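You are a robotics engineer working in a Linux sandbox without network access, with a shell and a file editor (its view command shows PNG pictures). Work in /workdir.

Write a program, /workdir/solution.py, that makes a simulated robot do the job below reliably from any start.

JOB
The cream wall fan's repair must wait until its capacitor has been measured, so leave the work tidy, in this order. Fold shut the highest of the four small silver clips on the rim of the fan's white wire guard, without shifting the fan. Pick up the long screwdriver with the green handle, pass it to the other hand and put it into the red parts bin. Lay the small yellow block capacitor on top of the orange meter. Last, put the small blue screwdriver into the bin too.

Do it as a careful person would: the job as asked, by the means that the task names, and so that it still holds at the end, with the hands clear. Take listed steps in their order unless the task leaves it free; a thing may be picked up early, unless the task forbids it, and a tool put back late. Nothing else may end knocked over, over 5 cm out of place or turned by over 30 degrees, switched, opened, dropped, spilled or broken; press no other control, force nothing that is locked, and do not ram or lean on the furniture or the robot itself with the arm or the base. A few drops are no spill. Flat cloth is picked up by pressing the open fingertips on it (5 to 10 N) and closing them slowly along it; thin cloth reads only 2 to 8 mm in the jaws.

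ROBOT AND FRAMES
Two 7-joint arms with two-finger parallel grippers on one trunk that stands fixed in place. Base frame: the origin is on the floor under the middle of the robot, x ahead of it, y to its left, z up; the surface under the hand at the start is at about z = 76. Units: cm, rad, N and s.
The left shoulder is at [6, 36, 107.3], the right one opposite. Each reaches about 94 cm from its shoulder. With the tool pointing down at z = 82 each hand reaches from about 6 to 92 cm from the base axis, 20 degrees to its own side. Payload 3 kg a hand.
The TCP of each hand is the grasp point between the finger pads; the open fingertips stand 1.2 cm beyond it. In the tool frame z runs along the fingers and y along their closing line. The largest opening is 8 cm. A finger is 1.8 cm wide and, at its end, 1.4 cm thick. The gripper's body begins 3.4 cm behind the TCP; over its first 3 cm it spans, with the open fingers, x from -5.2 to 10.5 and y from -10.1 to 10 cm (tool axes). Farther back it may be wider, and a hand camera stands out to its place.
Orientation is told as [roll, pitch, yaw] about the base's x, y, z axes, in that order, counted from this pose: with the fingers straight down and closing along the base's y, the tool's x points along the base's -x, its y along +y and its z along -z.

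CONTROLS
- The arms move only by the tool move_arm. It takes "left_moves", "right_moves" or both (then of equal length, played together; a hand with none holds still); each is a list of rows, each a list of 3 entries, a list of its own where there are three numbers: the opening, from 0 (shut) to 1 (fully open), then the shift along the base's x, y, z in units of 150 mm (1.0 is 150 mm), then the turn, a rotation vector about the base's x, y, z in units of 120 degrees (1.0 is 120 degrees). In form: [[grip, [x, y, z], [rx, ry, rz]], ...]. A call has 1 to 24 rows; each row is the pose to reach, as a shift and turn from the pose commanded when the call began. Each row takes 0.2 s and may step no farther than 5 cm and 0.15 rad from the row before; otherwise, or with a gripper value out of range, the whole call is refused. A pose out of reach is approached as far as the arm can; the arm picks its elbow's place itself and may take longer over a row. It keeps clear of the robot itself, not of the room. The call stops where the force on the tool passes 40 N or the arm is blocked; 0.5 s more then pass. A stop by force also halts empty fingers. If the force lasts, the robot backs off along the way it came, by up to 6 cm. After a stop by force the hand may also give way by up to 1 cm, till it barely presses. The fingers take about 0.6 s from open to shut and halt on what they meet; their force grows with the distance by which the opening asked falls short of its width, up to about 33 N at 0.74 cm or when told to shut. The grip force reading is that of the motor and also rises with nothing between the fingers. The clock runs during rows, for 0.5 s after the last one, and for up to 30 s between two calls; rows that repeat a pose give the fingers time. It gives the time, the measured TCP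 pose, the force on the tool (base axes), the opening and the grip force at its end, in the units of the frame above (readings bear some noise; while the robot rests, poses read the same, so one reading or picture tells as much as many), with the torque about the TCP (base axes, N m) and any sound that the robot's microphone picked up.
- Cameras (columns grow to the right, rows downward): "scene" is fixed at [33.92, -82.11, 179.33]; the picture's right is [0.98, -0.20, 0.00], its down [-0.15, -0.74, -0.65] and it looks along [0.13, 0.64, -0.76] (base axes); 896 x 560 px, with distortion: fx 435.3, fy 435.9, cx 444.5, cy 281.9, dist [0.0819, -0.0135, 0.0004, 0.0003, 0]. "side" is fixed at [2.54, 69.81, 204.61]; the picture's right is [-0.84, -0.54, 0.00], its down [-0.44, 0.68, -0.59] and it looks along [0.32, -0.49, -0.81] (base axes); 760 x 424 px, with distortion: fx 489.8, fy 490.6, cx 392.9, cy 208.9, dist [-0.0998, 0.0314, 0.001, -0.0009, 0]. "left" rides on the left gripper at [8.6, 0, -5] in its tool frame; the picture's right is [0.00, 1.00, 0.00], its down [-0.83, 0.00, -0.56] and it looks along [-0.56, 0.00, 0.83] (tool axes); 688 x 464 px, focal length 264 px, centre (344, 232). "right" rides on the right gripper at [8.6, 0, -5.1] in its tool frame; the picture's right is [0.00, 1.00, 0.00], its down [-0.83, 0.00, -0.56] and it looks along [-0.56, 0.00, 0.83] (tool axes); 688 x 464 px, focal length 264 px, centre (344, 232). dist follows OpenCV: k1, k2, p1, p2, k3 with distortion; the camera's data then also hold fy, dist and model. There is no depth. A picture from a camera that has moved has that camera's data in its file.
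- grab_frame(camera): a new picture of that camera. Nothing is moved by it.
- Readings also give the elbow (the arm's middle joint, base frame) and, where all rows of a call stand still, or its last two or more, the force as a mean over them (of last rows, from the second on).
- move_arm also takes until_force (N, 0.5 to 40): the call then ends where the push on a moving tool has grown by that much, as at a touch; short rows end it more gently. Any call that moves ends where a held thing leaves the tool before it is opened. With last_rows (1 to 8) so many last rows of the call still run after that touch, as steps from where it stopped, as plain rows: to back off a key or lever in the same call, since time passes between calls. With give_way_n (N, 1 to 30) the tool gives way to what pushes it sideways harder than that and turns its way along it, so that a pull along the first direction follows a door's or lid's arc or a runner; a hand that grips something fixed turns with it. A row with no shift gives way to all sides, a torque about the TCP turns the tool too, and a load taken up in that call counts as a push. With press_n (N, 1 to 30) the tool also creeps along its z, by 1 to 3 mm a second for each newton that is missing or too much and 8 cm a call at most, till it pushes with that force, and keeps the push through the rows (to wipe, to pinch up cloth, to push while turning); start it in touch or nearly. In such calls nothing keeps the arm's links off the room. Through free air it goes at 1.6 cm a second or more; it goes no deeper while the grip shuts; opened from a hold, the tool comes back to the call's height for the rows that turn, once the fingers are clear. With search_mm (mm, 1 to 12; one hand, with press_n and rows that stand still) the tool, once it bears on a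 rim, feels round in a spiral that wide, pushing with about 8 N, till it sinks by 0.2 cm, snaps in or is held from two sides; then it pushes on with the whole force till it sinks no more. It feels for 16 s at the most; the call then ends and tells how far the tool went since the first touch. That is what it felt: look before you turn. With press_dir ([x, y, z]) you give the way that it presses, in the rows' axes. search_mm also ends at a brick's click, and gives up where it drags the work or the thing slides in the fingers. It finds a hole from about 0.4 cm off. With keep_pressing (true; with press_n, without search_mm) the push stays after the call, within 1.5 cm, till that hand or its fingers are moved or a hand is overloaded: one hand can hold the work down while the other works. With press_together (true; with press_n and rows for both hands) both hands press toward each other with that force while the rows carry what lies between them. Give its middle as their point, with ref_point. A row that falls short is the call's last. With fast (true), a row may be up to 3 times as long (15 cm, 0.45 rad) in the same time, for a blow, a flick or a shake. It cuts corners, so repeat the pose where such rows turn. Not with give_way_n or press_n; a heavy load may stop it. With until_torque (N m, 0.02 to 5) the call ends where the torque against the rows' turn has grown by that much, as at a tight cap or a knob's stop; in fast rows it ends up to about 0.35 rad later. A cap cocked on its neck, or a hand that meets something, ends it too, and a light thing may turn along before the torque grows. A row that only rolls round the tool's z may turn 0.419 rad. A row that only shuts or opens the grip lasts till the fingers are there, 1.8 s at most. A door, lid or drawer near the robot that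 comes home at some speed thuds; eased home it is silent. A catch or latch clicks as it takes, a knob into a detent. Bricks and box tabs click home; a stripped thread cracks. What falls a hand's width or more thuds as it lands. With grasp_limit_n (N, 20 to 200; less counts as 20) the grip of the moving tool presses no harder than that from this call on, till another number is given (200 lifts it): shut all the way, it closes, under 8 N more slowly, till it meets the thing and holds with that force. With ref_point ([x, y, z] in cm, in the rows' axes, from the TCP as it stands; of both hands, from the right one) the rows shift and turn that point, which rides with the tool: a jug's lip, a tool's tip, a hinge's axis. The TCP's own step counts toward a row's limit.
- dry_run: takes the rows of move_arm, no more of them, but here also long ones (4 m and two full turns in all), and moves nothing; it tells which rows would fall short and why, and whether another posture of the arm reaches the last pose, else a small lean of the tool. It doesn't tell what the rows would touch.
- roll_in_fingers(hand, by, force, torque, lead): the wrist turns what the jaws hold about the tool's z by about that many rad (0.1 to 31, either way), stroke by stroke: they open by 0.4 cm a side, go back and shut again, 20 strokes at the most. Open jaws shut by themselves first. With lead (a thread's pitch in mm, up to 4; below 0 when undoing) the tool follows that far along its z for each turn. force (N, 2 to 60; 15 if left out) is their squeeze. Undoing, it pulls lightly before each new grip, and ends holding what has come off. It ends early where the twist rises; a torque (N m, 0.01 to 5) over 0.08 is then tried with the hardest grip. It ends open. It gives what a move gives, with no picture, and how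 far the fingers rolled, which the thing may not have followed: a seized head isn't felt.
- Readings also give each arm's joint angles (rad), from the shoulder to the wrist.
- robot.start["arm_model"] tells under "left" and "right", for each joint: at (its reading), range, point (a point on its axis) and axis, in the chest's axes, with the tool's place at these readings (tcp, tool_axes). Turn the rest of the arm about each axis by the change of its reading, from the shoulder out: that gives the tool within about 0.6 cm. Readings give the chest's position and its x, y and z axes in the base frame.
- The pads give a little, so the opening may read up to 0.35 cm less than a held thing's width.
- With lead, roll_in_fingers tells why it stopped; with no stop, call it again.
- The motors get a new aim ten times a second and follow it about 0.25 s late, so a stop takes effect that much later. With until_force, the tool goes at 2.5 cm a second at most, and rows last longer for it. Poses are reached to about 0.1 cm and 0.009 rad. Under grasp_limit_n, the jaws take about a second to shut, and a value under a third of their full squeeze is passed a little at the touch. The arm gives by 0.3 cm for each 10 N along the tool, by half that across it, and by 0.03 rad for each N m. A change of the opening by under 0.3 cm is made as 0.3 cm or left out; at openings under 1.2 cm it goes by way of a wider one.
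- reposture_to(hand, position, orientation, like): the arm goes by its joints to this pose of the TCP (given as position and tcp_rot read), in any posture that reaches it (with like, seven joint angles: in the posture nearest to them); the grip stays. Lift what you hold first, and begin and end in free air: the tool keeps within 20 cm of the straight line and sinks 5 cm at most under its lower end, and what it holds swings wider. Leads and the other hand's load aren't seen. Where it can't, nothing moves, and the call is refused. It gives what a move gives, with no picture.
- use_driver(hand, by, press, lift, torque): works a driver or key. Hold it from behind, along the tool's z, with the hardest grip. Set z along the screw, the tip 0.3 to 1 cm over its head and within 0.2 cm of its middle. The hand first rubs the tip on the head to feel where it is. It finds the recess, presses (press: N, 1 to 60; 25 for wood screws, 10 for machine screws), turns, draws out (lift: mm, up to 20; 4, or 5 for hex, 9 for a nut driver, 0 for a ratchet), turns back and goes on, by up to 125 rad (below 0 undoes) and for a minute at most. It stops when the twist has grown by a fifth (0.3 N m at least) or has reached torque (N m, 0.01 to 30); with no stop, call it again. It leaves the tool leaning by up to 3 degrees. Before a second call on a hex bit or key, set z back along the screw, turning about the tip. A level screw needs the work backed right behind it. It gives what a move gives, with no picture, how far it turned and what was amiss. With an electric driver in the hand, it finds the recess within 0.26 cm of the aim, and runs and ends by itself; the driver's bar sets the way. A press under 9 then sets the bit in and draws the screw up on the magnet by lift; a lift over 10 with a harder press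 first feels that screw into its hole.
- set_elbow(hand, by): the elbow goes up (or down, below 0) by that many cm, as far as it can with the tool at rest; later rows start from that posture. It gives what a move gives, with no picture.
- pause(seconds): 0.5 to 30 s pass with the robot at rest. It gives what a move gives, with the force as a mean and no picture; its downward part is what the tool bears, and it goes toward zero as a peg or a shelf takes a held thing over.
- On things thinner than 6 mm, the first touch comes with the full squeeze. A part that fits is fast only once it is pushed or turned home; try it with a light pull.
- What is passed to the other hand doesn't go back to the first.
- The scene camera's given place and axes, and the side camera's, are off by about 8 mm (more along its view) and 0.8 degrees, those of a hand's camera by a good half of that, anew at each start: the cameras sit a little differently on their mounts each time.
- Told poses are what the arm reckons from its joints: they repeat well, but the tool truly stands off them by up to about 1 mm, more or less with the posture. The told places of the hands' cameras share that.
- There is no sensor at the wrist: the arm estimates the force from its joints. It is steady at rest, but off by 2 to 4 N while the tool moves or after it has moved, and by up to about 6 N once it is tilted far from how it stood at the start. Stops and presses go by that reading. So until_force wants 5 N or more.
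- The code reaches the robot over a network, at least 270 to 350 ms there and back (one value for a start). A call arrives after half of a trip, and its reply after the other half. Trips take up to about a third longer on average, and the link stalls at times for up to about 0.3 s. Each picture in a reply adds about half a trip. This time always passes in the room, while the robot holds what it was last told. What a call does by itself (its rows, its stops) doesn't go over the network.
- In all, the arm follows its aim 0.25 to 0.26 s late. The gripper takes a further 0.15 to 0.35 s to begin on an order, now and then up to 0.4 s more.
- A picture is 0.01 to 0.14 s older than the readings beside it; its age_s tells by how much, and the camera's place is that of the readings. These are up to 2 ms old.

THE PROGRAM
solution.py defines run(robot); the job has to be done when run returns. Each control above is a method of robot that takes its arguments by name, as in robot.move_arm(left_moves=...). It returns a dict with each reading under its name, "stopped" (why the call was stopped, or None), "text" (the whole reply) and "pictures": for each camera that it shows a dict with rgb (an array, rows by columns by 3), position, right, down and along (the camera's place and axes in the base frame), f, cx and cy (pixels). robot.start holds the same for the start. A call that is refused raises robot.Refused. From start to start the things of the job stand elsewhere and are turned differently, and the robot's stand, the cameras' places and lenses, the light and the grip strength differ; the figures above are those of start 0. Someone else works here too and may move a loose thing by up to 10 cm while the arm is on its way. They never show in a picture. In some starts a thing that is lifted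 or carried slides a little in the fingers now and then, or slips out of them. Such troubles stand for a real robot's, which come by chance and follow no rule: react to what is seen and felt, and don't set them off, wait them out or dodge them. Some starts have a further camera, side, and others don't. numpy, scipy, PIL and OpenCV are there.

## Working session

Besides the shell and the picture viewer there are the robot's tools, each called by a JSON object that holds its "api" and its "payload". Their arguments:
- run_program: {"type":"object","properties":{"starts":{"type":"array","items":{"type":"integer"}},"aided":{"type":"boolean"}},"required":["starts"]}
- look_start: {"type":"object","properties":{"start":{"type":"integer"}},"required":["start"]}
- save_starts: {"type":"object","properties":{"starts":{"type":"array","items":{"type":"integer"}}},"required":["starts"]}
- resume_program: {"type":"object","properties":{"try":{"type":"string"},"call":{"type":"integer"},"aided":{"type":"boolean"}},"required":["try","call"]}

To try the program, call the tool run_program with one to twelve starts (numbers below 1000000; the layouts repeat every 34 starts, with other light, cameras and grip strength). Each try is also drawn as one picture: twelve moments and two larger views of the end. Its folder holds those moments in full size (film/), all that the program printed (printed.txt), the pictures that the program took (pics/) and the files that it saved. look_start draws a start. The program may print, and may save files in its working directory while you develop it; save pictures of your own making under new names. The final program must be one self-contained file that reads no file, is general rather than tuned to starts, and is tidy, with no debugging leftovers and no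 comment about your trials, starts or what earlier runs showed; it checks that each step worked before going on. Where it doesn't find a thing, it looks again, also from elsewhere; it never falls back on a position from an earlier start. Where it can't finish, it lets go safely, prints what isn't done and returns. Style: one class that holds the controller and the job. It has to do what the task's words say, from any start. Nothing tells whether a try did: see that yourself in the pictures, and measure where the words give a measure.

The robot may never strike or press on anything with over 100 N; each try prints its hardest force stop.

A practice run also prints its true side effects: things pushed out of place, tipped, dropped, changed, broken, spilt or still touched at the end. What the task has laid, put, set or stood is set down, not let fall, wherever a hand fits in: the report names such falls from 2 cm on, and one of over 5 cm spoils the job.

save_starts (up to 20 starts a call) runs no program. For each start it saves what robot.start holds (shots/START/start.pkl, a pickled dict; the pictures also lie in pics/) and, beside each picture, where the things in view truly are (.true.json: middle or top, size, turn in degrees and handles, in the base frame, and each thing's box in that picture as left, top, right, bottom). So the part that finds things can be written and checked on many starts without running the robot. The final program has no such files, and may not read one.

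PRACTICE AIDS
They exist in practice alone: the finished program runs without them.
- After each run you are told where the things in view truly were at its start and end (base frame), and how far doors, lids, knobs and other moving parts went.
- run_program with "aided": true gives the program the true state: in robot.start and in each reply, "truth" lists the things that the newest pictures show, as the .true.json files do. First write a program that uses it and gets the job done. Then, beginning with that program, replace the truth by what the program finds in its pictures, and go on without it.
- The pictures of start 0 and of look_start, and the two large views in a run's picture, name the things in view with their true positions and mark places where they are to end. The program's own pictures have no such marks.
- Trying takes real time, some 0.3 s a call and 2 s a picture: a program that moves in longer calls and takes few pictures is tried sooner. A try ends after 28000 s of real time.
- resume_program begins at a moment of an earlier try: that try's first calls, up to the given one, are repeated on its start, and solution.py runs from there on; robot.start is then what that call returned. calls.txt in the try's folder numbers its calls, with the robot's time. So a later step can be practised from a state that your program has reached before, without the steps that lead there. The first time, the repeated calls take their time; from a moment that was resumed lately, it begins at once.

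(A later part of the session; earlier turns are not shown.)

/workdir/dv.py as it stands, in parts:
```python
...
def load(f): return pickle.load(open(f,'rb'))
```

```bash
cd /workdir; sed -n 125,160p runs/049_start222/calls.txt | tr '\n' ';'; echo; python3 - <<'E'
import glob,json
for f in sorted(glob.glob('/workdir/runs/049_start222/pics/*.json'))[40:56]:
    j=json.load(open(f)); print(f[-15:],[round(x,1) for x in j['position']],[round(x,2) for x in j['along']])
E
cat t43.py | head -40; python3 t43.py | tail -70
```

```text
125 331.4 s reposture_to;126 333.4 s move_arm;127 333.7 s grab_frame;128 337.9 s reposture_to;129 342.3 s reposture_to;130 342.6 s grab_frame;131 346.2 s reposture_to;132 346.6 s grab_frame;133 350.4 s reposture_to;134 350.7 s grab_frame;135 352.7 s move_arm;136 357.5 s move_arm;137 360.2 s move_arm;138 360.5 s grab_frame;139 362.6 s move_arm;140 364.8 s move_arm;141 366.9 s move_arm;142 369.9 s reposture_to;143 371.7 s move_arm;144 372.1 s grab_frame;145 375.4 s reposture_to;146 375.8 s grab_frame;147 387.1 s reposture_to;148 387.5 s grab_frame;149 400.3 s reposture_to;150 400.7 s grab_frame;151 411.2 s reposture_to;152 411.6 s grab_frame;153 425.7 s reposture_to;154 426.0 s grab_frame;155 444.3 s reposture_to;156 444.6 s grab_frame;157 459.9 s reposture_to;158 464.8 s reposture_to;159 465.1 s grab_frame;160 477.6 s reposture_to;
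/160_right.json [34.9, -22.1, 122.0] [0.25, 0.0, -0.97]
/162_right.json [33.3, -40.9, 112.1] [0.25, 0.0, -0.97]
/164_right.json [30.2, -35.0, 99.9] [0.08, -0.14, -0.99]
/169_right.json [30.3, -34.9, 85.9] [0.08, -0.14, -0.99]
/176_right.json [34.9, -22.1, 122.0] [0.25, 0.0, -0.97]
/178_right.json [33.7, -40.8, 112.0] [0.24, 0.0, -0.97]
/180_right.json [40.0, -45.0, 112.1] [0.24, 0.0, -0.97]
/183_right.json [40.0, -18.0, 112.1] [0.25, -0.0, -0.97]
/185_right.json [62.0, -44.8, 112.1] [0.21, -0.13, -0.97]
/188_right.json [62.0, -18.0, 112.1] [0.25, -0.0, -0.97]
/190_right.json [84.0, -45.0, 112.0] [-0.12, 0.22, -0.97]
s/194_left.json [40.0, 9.0, 112.1] [0.25, 0.0, -0.97]
/197_right.json [84.1, -17.9, 112.0] [-0.21, 0.12, -0.97]
s/202_left.json [62.0, 9.1, 112.1] [-0.0, -0.25, -0.97]
s/204_left.json [73.3, 2.8, 109.9] [0.09, 0.05, -0.99]
s/208_left.json [39.9, 36.0, 112.1] [0.22, -0.12, -0.97]
import glob,re,numpy as np
for f in sorted(glob.glob('runs/0*_start*/log.txt')):
    L=open(f).read().split('\n'); fan=None; binp=None
    for i,l in enumerate(L):
        m=re.match(r'RIM \[ *([\d.]+) +([\d.-]+)',l)
        if m: fan=np.array([float(m[1]),float(m[2])])
        m=re.match(r'LOC fan (\[.*?\])',l)
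        if m and fan is None: fan=np.array(eval(m[1])[:2])
        m=re.match(r'PRINT Trying.*: the (\w+) left the (\w+) hand',l)
        if m:
            name=m[1]; k=i-1
            while not re.match(r'\s+\d+ ',L[k]): k-=1
            mm=re.match(r'\s+(\d+) (\S+) ([lr]) (\[.*?\])',L[k]); p=np.array(eval(mm[4]))
            inj=any('inject' in x for x in L[max(0,i-9):i])
            q=None
            for x in L[i:]:
                m2=re.match(r'LOC %s (\[.*?\])'%name,x)
                if m2: q=np.array(eval(m2[1])); break
            if fan is None: continue
            print(f[5:-8],'INJ' if inj else 'nat',name,mm[2][-28:],'h %.0f'%(p[2]-76),'front %.0f right %.0f'%(p[0]-fan[0]+71.5,p[1]-fan[1]+76),'->', 'lost' if q is None else '%.0f z%.1f'%(np.linalg.norm(q[:2]-p[:2]),q[2]))
027_start31 INJ blue t.put.travel.carry.drop.grip h 20 front 25 right 8 -> lost
027_start32 INJ green _over.travel.carry.drop.grip h 14 front 53 right 29 -> 11 z76.0
027_start32 INJ green t.put.travel.carry.drop.grip h 29 front 28 right 61 -> 12 z76.0
027_start32 INJ capacitor t.put.travel.carry.drop.grip h 14 front 18 right 63 -> 0 z76.0
027_start32 INJ blue t.put.travel.carry.drop.grip h 23 front 18 right 21 -> 7 z76.0
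028_start28 INJ green _over.travel.carry.drop.grip h 17 front 48 right 25 -> 5 z76.0
028_start28 INJ green t.put.travel.carry.drop.grip h 29 front 32 right 55 -> 4 z76.0
028_start28 INJ capacitor t.put.travel.carry.drop.grip h 11 front 23 right 53 -> 3 z76.0
028_start28 INJ blue t.put.travel.carry.drop.grip h 20 front 12 right 15 -> 3 z76.0
028_start31 INJ green _over.travel.carry.drop.grip h 14 front 54 right 24 -> 5 z76.0
028_start31 INJ green t.put.travel.carry.drop.grip h 29 front 29 right 28 -> 13 z76.7
028_start31 INJ capacitor t.put.travel.carry.drop.grip h 11 front 19 right 78 -> 1 z76.0
028_start31 INJ blue t.put.travel.carry.drop.grip h 20 front 22 right 12 -> 10 z76.0
028_start32 INJ green _over.travel.carry.drop.grip h 14 front 53 right 29 -> 8 z76.0
028_start32 INJ green t.put.travel.carry.drop.grip h 32 front 32 right 40 -> 7 z76.0
029_start15 INJ green _over.travel.carry.drop.grip h 14 front 47 right 25 -> 7 z76.0
029_start15 INJ green t.put.travel.carry.drop.grip h 30 front 41 right 28 -> 25 z76.0
029_start32 INJ green _over.travel.carry.drop.grip h 14 front 53 right 29 -> 9 z76.0
029_start32 INJ green t.put.travel.carry.drop.grip h 32 front 32 right 40 -> 7 z76.0
032_start10 nat green pick.take.shift.glide h 8 front 58 right 29 -> 7 z76.0
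032_start10 nat green pick.take.shift.glide h 7 front 58 right 25 -> 5 z76.0
032_start10 nat green put.travel.carry h 30 front 26 right 32 -> 7 z76.0
033_start4 nat capacitor put.travel.shift.glide h 8 front 23 right 51 -> 0 z76.0
033_start4 nat blue put.travel.shift.glide h 17 front 29 right 31 -> 5 z76.0
035_start102 nat blue put.travel.carry h 20 front 15 right 28 -> 15 z76.0
035_start107 nat green put.travel.carry h 32 front 10 right 37 -> 3 z76.7
036_start1 INJ green put.travel.carry.grip h 32 front 36 right 37 -> 16 z76.0
036_start11 INJ green put.travel.carry.grip h 31 front 20 right 36 -> 14 z76.7
036_start13 INJ green put.travel.carry.grip h 25 front 21 right 44 -> 20 z76.0
036_start13 INJ green put.travel.carry.grip h 31 front 8 right 57 -> 20 z76.7
036_start17 INJ green put.travel.carry.grip h 26 front 13 right 44 -> 4 z76.7
036_start2 nat green hand_over.travel.glide h 14 front 11 right 56 -> lost
036_start23 nat green hand_over.travel.shift.glide h 14 front 57 right 29 -> 6 z76.0
036_start23 INJ green put.travel.carry.grip h 29 front 34 right 37 -> 8 z76.0
036_start23 INJ green put.travel.carry.grip h 29 front 22 right 52 -> 20 z76.0
036_start23 INJ green put.travel.carry.grip h 29 front 20 right 47 -> 25 z76.0
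036_start23 nat green put.travel.carry h 29 front 40 right 89 -> 7 z76.0
036_start26 INJ green put.travel.carry.grip h 32 front 23 right 37 -> 7 z76.7
036_start5 INJ green put.travel.carry.grip h 32 front 14 right 37 -> 27 z76.0
036_start5 INJ green put.travel.carry.grip h 29 front 12 right 41 -> 18 z76.0
036_start5 INJ green put.travel.carry.grip h 26 front 14 right 37 -> 13 z76.0
037_start140 nat green pick.take.shift.glide h 6 front 58 right 29 -> 6 z76.0
037_start151 nat blue pick.set_aside.travel.carry h 17 front 32 right 65 -> 7 z76.0
037_start165 nat blue put.travel.carry h 20 front 14 right 13 -> 23 z76.0
037_start167 nat green put.travel.carry h 29 front 25 right 27 -> 6 z76.7
037_start168 nat capacitor put.travel.carry h 11 front 23 right 79 -> 3 z76.0
040_start0 INJ blue put.travel.carry.grip h 20 front 23 right 20 -> 2 z76.0
040_start0 INJ blue put.travel.carry.grip h 20 front 32 right 30 -> 3 z76.0
040_start1 INJ blue put.travel.carry.grip h 20 front 23 right 18 -> 3 z76.0
040_start1 INJ blue put.travel.carry.grip h 20 front 28 right 38 -> 21 z76.0
040_start12 INJ blue put.travel.carry.grip h 20 front 28 right 26 -> 1 z76.0
040_start12 INJ blue put.travel.carry.grip h 20 front 40 right 34 -> 3 z76.0
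040_start14 INJ blue put.travel.carry.grip h 20 front 33 right 20 -> 0 z76.0
040_start14 INJ blue put.travel.carry.grip h 20 front 26 right 35 -> lost
040_start2 INJ blue put.travel.carry.grip h 20 front 31 right 17 -> 3 z76.0
040_start2 INJ blue put.travel.carry.grip h 23 front 33 right 27 -> 5 z76.0
040_start28 INJ blue put.travel.carry.grip h 20 front 27 right 25 -> 10 z76.0
040_start28 INJ blue put.travel.carry.grip h 20 front 20 right 49 -> 16 z76.0
040_start29 INJ blue put.travel.carry.grip h 20 front 33 right 19 -> 11 z76.0
040_start29 INJ blue put.travel.carry.grip h 20 front 35 right 20 -> 0 z76.0
040_start31 INJ blue put.travel.carry.grip h 20 front 30 right 21 -> 2 z76.0
040_start31 INJ blue put.travel.carry.grip h 20 front 27 right 31 -> 20 z76.0
040_start31 nat blue pick.take.shift.glide h 5 front 33 right 48 -> 3 z76.0
040_start33 nat blue take.leave_edges.shift.glide h 6 front 20 right 14 -> 5 z76.0
040_start33 INJ blue put.travel.carry.grip h 20 front 24 right 30 -> 3 z76.0
040_start33 INJ blue put.travel.carry.grip h 20 front 24 right 39 -> 7 z76.0
040_start8 INJ blue put.travel.carry.grip h 20 front 31 right 21 -> 2 z76.0
040_start8 INJ blue put.travel.carry.grip h 20 front 30 right 33 -> 2 z76.0
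047_start12 nat green put.travel.carry h 35 front 16 right 36 -> 8 z76.7
047_start26 nat green put.glide h 17 front 13 right 38 -> 5 z76.7
```

```bash
cd /workdir && cat src/inj3.py; for r in runs/038_* runs/039_*; do echo $r; cat $r/printed.txt | cut -c1-150 | head -30; done
```

```text
class Inj(Dev):
    def snap(s,hand): return Job.snap(s,hand)
    def run(s):
        s.survey()
        rng=np.random.default_rng()
        S=np.array([(x,y,BENCH) for x in range(46,66,3) for y in range(-5,21,3)],float)
        spot=S[np.minimum(s.distance(S,["blue","spare"]),S[:,0]-s.places['fan'][0]+71.5).argmax()]
        s.say('SPOT',spot,s.distance(spot[None],['blue']))
        n=0; bad=0
        while n<30 and bad<5:
            try:
                if not s.held:
                    s.find('blue'); s.pick('blue')
                hand,=s.held; l=s.held[hand]
                h,tilt=[(14,0),(18,0),(18,15),(3,0),(14,8)][n%5]
                opts=[]
                for yaw in range(0,360,30):
                    A=turn(UP,yaw)@turn(Y,tilt); rot=A@l.axes.T
                    opts.append(SimpleNamespace(p=spot+h*UP-rot@l.origin,rot=rot,penalty=0))
                b=s.choose(hand,opts,5,margin=2,entry=5*UP); s.travel(hand,b.p,b.rot,b.q)
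                s.forget_load(hand); m0=s.middle('blue'); yaw0=s.places['blue'][3]; s.grip(hand,4)
                s.find('blue'); d=(s.middle('blue')-m0)@turn(UP,yaw0)
                s.say('DROP',h,tilt,d[:2].round(1),round(np.linalg.norm(d[:2]),1)); n+=1; bad=0
            except RuntimeError as e:
                s.say('ERR',e); bad+=1
                if 'not found' in str(e): break
Dev0,Dev=Dev,Inj
runs/038_start0
runs/038_start12
runs/038_start2
runs/039_start14
runs/039_start2
```

```bash
cd /workdir && cat runs/038_*/log.txt runs/039_*/log.txt | grep ^DROP | python3 -c "
import sys,collections,numpy as np
D=collections.defaultdict(list)
for l in sys.stdin:
    w=l.split(); D[(int(w[1]),int(w[2]))].append(float(w[-1]))
for k in sorted(D): print(k,len(D[k]),sorted(D[k]))
"; grep -c "not found" runs/038_*/log.txt runs/039_*/log.txt; sed -n '/STEP put the blue/,$p' runs/037_start146/log.txt | sed 's/ q\[[^]]*\]//' | cut -c1-120
```

```text
(3, 0) 9 [0.1, 0.1, 0.1, 0.1, 0.2, 1.1, 1.6, 2.0, 3.0]
(14, 0) 10 [0.1, 0.6, 2.4, 2.5, 3.2, 5.9, 7.2, 7.6, 8.9, 10.5]
(14, 8) 9 [4.5, 5.1, 5.7, 7.1, 10.6, 11.9, 12.1, 12.6, 15.4]
(18, 0) 9 [0.0, 0.1, 0.1, 0.1, 0.1, 3.1, 5.8, 10.3, 17.0]
(18, 15) 9 [3.9, 5.8, 8.5, 9.4, 9.6, 10.0, 14.0, 14.3, 17.4]
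runs/038_start0/log.txt:0
runs/038_start12/log.txt:0
runs/038_start2/log.txt:0
runs/039_start14/log.txt:0
runs/039_start2/log.txt:0
STEP put the blue screwdriver in the bin
  322 find.look_at.travel.swing r [31.8, -13.0, 114.4] F[1, 2, -2] w8.0 
  [pic 36 right find.look_at]
LOC bin [31.4, -22.1, 76.0, 349.9]  [(0.89, 31, -22, 350), (0.84, 32, -20, 530), (0.84, 32, -20, 530)]
  326 find.look_at.travel.swing r [51.9, -30.4, 104.4] F[-1, 2, 1] w8.0 
  [pic 37 right find.look_at]
LOC blue [48.8, -34.0, 76.0, 88.3]  [(0.88, 49, -34, 88), (0.72, 49, -38, 269)]
  330 pick.take.travel.swing r [48.6, -37.1, 91.5] F[0, 2, 0] w8.0 
  [pic 38 right pick.take]
LOC blue [48.8, -33.9, 76.0, 87.3]  [(0.92, 49, -34, 87), (0.75, 49, -38, 268)]
  332 pick.take.grip r [48.7, -37.1, 91.5] F[0, 2, 0] w4.6 
  337 pick.take.glide r [48.7, -37.0, 81.4] F[1, 1, 0] w4.6 
  339 pick.take.glide r [48.7, -37.0, 77.5] F[0, 1, 1] w4.6 
  [pic 39 right pick.take.still_there]
STILL blue score 0.72 apart 0.19 
  341 pick.take.close_on.grip r [48.7, -37.0, 77.5] F[0, 1, 1] w1.56 
  344 pick.take.shift.glide r [48.7, -37.0, 83.5] F[0, 1, -2] w1.56 
  346 put.travel.shift.glide r [48.6, -37.0, 99.0] F[0, 2, -1] w1.56 
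  351 put.travel.carry r [26.7, -23.6, 99.0] F[-1, 0, -2] w1.56 
  353 put.travel.glide r [26.6, -23.6, 95.9] F[-2, 2, -1] w1.56 
  [pic 40 right put.still_there]
STILL bin score 0.85 apart 0.48 
  359 put.glide r [26.7, -23.5, 84.2] F[-2, 1, 0] w1.56 
  361 put.glide r [26.6, -23.5, 81.2] F[-2, 0, -2] w1.56 stopped in row 8 (right hand): the force on the tool changed by
  362 put.shift.glide r [26.6, -23.5, 81.3] F[-2, 0, -2] w1.56 
  364 put.release.grip r [26.6, -23.5, 81.3] F[-2, 0, -2] w3.16 
  366 put.release.shift.glide r [26.6, -23.5, 86.8] F[-2, 0, -3] w3.16 
  368 put.release.shift.glide r [26.6, -23.5, 99.4] F[-2, 0, -2] w3.16 
  370 look_at.travel.swing r [37.0, -18.9, 110.3] F[-1, 2, -1] w3.16 
  372 look_at.grip r [37.0, -18.9, 110.3] F[-1, 1, 0] w7.98 
  [pic 41 right look_at]
LOC bin [31.4, -22.1, 76.0, 349.9]  [(0.89, 31, -22, 350), (0.85, 32, -20, 530), (0.85, 32, -20, 530)]
LOC blue [28.7, -25.9, 76.7, -44.3]  [(0.63, 29, -26, -44), (0.63, 29, -26, 315), (0.63, 28, -26, 315)]
STEP take the hands clear
STEP take the hands clear
  382 park.travel.swing r [30.0, -78.0, 124.0] F[0, 1, 0] w7.98 
PRINT All done.
```

```bash
cd /workdir && cat > t47.py <<'E'
import glob,re,numpy as np
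n=0
for f in sorted(glob.glob('runs/0*_start*/log.txt')):
    L=open(f).read().split('\n'); last={}; step=''; tag=''; prev={}
    if any('inject G' in l or 'inject H' in l or 'inject I' in l for l in L): inj='(inj)'
    else: inj=''
    if any('STEP put the blue' in l for l in L): n+=1
    for l in L:
        if l.startswith('STEP'): step=l[5:22]
        m=re.match(r'\s+\[pic \d+ \w+ (.*)\]',l)
        if m: tag=m[1]
        if 'left the' in l or 'inject' in l or 'release' in l or 'nudge' in l:
            for k in ('green','blue','capacitor'): 
                if k in l or k[:4] in step or 'inject' in l: last.pop(k,None)
        m=re.match(r'LOC (bin|meter|blue|green|capacitor) (\[.*?\])',l)
        if m:
            p=np.array(eval(m[2])[:2]); k=m[1]
            if k in last and np.linalg.norm(p-last[k])>(2.5 if k in('bin','meter') else 4.8): print(f[5:-8],inj,k,'%.1f'%np.linalg.norm(p-last[k]),'|',prev[k],'->',step,tag)
            last[k]=p; prev[k]=step+' '+tag
print(n)
E
python3 t47.py | cut -c1-170
```

```text
012_start15  capacitor 7.6 | lay the capacitor pick -> lay the capacitor find.look_at
013_start16  blue 5.6 | put the blue scre pick -> put the blue scre find.look_at
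013_start29  capacitor 8.1 | lay the capacitor pick -> lay the capacitor find.look_at
013_start30  blue 8.5 | put the blue scre pick -> put the blue scre find.look_at
025_start11  capacitor 4.9 | lay the capacitor pick -> lay the capacitor find.look_at
025_start20  blue 6.4 | put the blue scre pick -> put the blue scre find.look_at
026_start26 (inj) meter 7.2 | find the things survey.look_round.look_at -> lay the capacitor put.put.find.look_at
028_start28  capacitor 7.4 | lay the capacitor pick.take -> lay the capacitor find.look_at
028_start32  bin 8.5 | find the things survey.look_round.look_at -> pass the green sc put.put.find.look_at
028_start32  green 7.6 | pass the green sc pick.take -> pass the green sc find.look_at
029_start32  bin 3.1 | find the things survey.look_round.look_at -> pass the green sc put.put.find.look_at
029_start32  capacitor 8.6 | lay the capacitor pick.pick.take -> lay the capacitor find.look_at
031_start0  blue 9.4 | put the blue scre pick.take -> put the blue scre find.look_at
031_start14  blue 7.9 | put the blue scre pick.take -> put the blue scre find.look_at
032_start20  blue 9.1 | put the blue scre pick.take -> put the blue scre find.look_at
033_start24  blue 8.5 | put the blue scre pick.take -> put the blue scre find.look_at
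035_start118  capacitor 7.3 | lay the capacitor pick.take -> lay the capacitor find.look_at
035_start131  capacitor 7.9 | lay the capacitor pick.take -> lay the capacitor find.look_at
035_start135  blue 9.4 | put the blue scre pick.take -> put the blue scre find.look_at
036_start23  green 7.3 | pass the green sc pick.take -> pass the green sc find.look_at
037_start160  capacitor 8.2 | lay the capacitor pick.take -> lay the capacitor find.look_at
039_start14  blue 58.4 |   ->  
039_start14  blue 14.6 |   ->  
039_start14  blue 15.6 |   ->  
039_start14  blue 23.7 |   ->  
039_start14  blue 10.5 |   ->  
039_start14  blue 9.8 |   ->  
039_start14  blue 11.3 |   ->  
039_start14  blue 9.6 |   ->  
039_start14  blue 18.8 |   ->  
039_start14  blue 23.1 |   ->  
039_start14  blue 13.1 |   ->  
039_start14  blue 9.5 |   ->  
039_start14  blue 12.2 |   ->  
039_start2  blue 55.2 |   ->  
039_start2  blue 10.2 |   ->  
039_start2  blue 10.0 |   ->  
039_start2  blue 15.2 |   ->  
039_start2  blue 17.2 |   ->  
039_start2  blue 16.3 |   ->  
039_start2  blue 27.2 |   ->  
039_start2  blue 21.0 |   ->  
039_start2  blue 14.1 |   ->  
039_start2  blue 13.9 |   ->  
039_start2  blue 9.0 |   ->  
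039_start2  blue 10.6 |   ->  
039_start2  blue 6.4 |   ->  
039_start2  blue 5.5 |   ->  
039_start2  blue 5.2 |   ->  
039_start2  blue 14.0 |   ->  
039_start2  blue 27.0 |   ->  
039_start2  blue 11.6 |   ->  
039_start2  blue 20.2 |   ->  
039_start2  blue 7.8 |   ->  
039_start2  blue 14.1 |   ->  
039_start2  blue 17.6 |   ->  
039_start2  blue 9.4 |   ->  
039_start2  blue 9.3 |   ->  
039_start2  blue 5.1 |   ->  
040_start8  blue 5.3 | put the blue scre pick.take.straddle -> put the blue scre pick.take.straddle
046_start17  blue 24.5 | pass the green sc pick.take.straddle -> pass the green sc find.look_at
046_start17  blue 9.6 | pass the green sc pick.take.straddle -> pass the green sc find.look_at
046_start17  blue 5.5 | pass the green sc pick.take.straddle -> pass the green sc find.look_at
046_start17  blue 11.3 | pass the green sc pick.take.straddle -> pass the green sc find.look_at
046_start17  blue 6.5 | pass the green sc pick.take.straddle -> pass the green sc find.look_at
046_start17  blue 20.0 | pass the green sc pick.take.straddle -> pass the green sc find.look_at
046_start17  blue 19.0 | pass the green sc pick.take.straddle -> pass the green sc find.look_at
046_start17  blue 12.5 | pass the green sc pick.take.straddle -> pass the green sc find.look_at
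046_start7  blue 5.4 | pass the green sc find.look_at -> pass the green sc find.look_at
046_start7  blue 5.5 | pass the green sc find.look_at -> pass the green sc find.look_at
046_start7  blue 5.4 | pass the green sc find.look_at -> pass the green sc find.look_at
046_start7  blue 5.3 | pass the green sc find.look_at -> pass the green sc find.look_at
046_start7  blue 5.5 | pass the green sc find.look_at -> pass the green sc find.look_at
046_start7  blue 5.4 | pass the green sc find.look_at -> pass the green sc find.look_at
046_start7  blue 5.2 | pass the green sc find.look_at -> pass the green sc find.look_at
046_start7  blue 5.3 | pass the green sc find.look_at -> pass the green sc find.look_at
046_start7  blue 5.4 | pass the green sc find.look_at -> pass the green sc find.look_at
046_start7  blue 5.4 | pass the green sc find.look_at -> pass the green sc find.look_at
046_start9  blue 15.1 | pass the green sc pick.take.straddle -> pass the green sc find.look_at
046_start9  blue 7.6 | pass the green sc pick.take.straddle -> pass the green sc find.look_at
046_start9  blue 10.9 | pass the green sc pick.take.straddle -> pass the green sc find.look_at
046_start9  blue 5.3 | pass the green sc pick.take.straddle -> pass the green sc find.look_at
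046_start9  blue 5.7 | pass the green sc pick.take.straddle -> pass the green sc find.look_at
046_start9  blue 6.8 | pass the green sc pick.take.straddle -> pass the green sc find.look_at
046_start9  blue 8.9 | pass the green sc pick.take.straddle -> pass the green sc find.look_at
117
```

```bash
cd /workdir && cmp solution.py final_v3.py && echo same && wc -l solution.py && cat src/motion.py
```

```text
same
1226 solution.py

    # ---- motion

    def command(self, control, **arguments):
        """Call a control, keep its readings and notice a load that has left the fingers."""
        self.state = getattr(self.robot, control)(**arguments)
        self.clicked |= "click" in self.state["text"]
        for hand, load in list(self.held.items()):
            if self.state[hand + "_grip_width"] < 0.4 * load.width:
                self.forget_load(hand)
                raise RuntimeError(f"the {load.name} left the {hand} hand")

    def forget_load(self, hand):
        """From now on, expect the load under where the hand had it."""
        load, (p, rot) = self.held.pop(hand), self.pose(hand)
        origin, heading = p + rot @ load.origin, rot @ load.axes[:, 0]
        self.places[load.name] = np.array([*origin[:2], BENCH, np.degrees(np.arctan2(heading[1], heading[0]))])

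    def follow(self, hand, points, rots, **limits):
        """Move through closely spaced poses. Tells whether the hand got to the last one."""
        for first in range(0, len(points), MOST_ROWS):
            rows, (here, axes) = slice(first, first + MOST_ROWS), self.pose(hand)
            shifts = (points[rows] - here) / 15
            twists = Rotation.from_matrix(rots[rows] @ axes.T).as_rotvec() / np.radians(120)
            moves = [[self.opening[hand] / 8, *row] for row in zip(shifts.tolist(), twists.tolist())]
            self.command("move_arm", **{hand + "_moves": moves}, **limits)
            if self.state["stopped"] or not self.is_at(hand, points[rows][-1], rots[rows][-1]):
                return False
        return True

    def is_at(self, hand, p, rot):
        here, axes = self.pose(hand)
        return np.linalg.norm(here - p) < 0.8 and Rotation.from_matrix(rot @ axes.T).magnitude() < 0.04

    def glide(self, hand, p, rot=None, step=2.5, **limits):
        """Move in a straight line. Tells whether the hand got there."""
        here, axes = self.pose(hand)
        twist = np.zeros(3) if rot is None else Rotation.from_matrix(rot @ axes.T).as_rotvec()
        count = 1 + int(max(np.linalg.norm(p - here) / step, np.linalg.norm(twist) / 0.1))
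        shares = np.arange(1, count + 1)[:, None] / count
        return self.follow(hand, here + shares * (p - here), Rotation.from_rotvec(shares * twist).as_matrix() @ axes,
                           **limits)

    def shift(self, hand, by, **manner):
        return self.glide(hand, self.pose(hand)[0] + by, **manner)

    def grip(self, hand, opening):
        """Set the fingers' opening and return the width that they stop at."""
        self.opening[hand] = opening
        self.command("move_arm", **{hand + "_moves": [[opening / 8, [0, 0, 0], [0, 0, 0]]] * 2})
        return self.state[hand + "_grip_width"]

    def swing(self, hand, way):
        """Move quickly by the joints: in one arc where that is roomy and fairly straight, or else half by half."""
        arc = np.linspace(way[0], way[-1], len(way))
        tcp, tool, _, _ = self.chain(hand, arc)
        bulge = np.linalg.norm(tcp - np.linspace(tcp[0], tcp[-1], len(way)), axis=1).max()
        on_arc, on_way = [self.room(hand, postures, self.opening[hand]).min() for postures in (arc, way)]
        if bulge < 18 and on_arc > min(4, on_way - 0.5):
            with suppress(self.robot.Refused):
                self.command("reposture_to", hand=hand, position=tcp[-1].tolist(), like=way[-1].tolist(),
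                             orientation=Rotation.from_matrix(tool[-1] @ TOOL_DOWN).as_euler("xyz").tolist())
                return not self.state["stopped"]
        half = len(way) // 2
        return len(way) > 2 and self.swing(hand, way[:half + 1]) and self.swing(hand, way[half:])

    def carry(self, hand, way):
        """Move slowly along the poses that some postures give, and see to it that the arm ends in the last one."""
        tcp, tool, _, _ = self.chain(hand, way)
        turns = Rotation.from_matrix(tool[1:] @ tool[:-1].transpose(0, 2, 1)).magnitude()
        rows = np.append(0, np.cumsum(np.hypot(np.linalg.norm(np.diff(tcp, axis=0), axis=1) / 2.5, turns / 0.1) + 0.01))
        ticks = np.linspace(0, rows[-1], 2 + int(rows[-1]))[1:]
        points, rots, _, _ = self.chain(hand, np.column_stack([np.interp(ticks, rows, angles) for angles in way.T]))
        if self.follow(hand, points, rots) and np.abs(self.joints(hand) - way[-1]).max() < 0.6:
            return True
        return self.swing(hand, np.linspace(self.joints(hand)[0], way[-1], len(way)))

    def ways(self, hand, p, rot, q):
        """Ways to above a pose, as postures, from low to high: straight lines, and arcs of the joints."""
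        here, axes = self.pose(hand)
        for level in BENCH + np.arange(8 if hand in self.held else 14, 60, 3):
            ends = np.maximum([here, p], (-np.inf, -np.inf, level))
            angles, strain = self.solve(hand, ends, np.array([axes, rot]), np.vstack([self.joints(hand), q]))
            if np.isfinite(strain).all():
                arc = np.linspace(*angles, 17)
                line, strain = self.solve(hand, np.linspace(*ends, 17), self.chain(hand, arc)[1], arc)
                if np.isfinite(strain).all() and np.abs(np.diff(line, axis=0)).max() < 0.5:
                    yield line
                yield arc

    def route(self, hand, p, rot, q):
        """The first way with ample room, or else the roomiest one that touches nothing."""
        least, best = min(0.0, self.room(hand, self.joints(hand), self.opening[hand])[0] - 0.3), None
        for way in self.ways(hand, p, rot, q):
            room = self.room(hand, way[1:-1], self.opening[hand]).min()
            if room > 3:
                return way
            if room > least:
                least, best = room + 0.5, way
        return best

    def travel(self, hand, p, rot, q):
        """Go to a pose, over what stands about. A load is carried slowly and no higher than need be."""
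        way = self.route(hand, p, rot, q)
        if way is not None:
            rise = self.chain(hand, way[:1])[0][0, 2] - self.pose(hand)[0][2]
            if rise > 0.5:
                self.shift(hand, rise * UP)
            if (self.carry if hand in self.held else self.swing)(hand, way):
                if np.linalg.norm(self.pose(hand)[0] - p) > 0.3:
                    self.glide(hand, p, rot)
        if not self.is_at(hand, p, rot):
            self.refused[hand].append(q)
            raise RuntimeError(f"the {hand} arm found no way")

    def go_to(self, hand, p, rot):
        q, strain = self.solve(hand, np.array([p]), np.array([rot]))
        if not np.isfinite(strain[0]):
            raise RuntimeError(f"a pose is out of the {hand} arm's reach")
        self.travel(hand, p, rot, q[0])

    def park(self, hand):
        p = PARKING * (1, SIDE[hand], 1)
        if np.linalg.norm(self.pose(hand)[0] - p) > 2:
            self.travel(hand, p, TOOL_DOWN, self.parked[hand][0])

    def lower(self, hand, p, rot):
        """Let a load down, slowly near the pose where it should touch. Tells whether it did touch."""
        touched = not (self.glide(hand, p + 0.8 * UP, rot, step=0.6, until_force=9)
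                       and self.glide(hand, p - 1.2 * UP, rot, step=0.15, until_force=7))
        if touched:
            self.shift(hand, 0.1 * UP)
        return touched

    def release(self, hand, way_out):
        """Open the fingers a little and draw the hand back."""
        width = self.held[hand].width
        self.forget_load(hand)
        self.grip(hand, min(8.0, width + 1.6))
        self.shift(hand, 0.3 * way_out, step=1.0)
        self.shift(hand, 0.7 * way_out)
```

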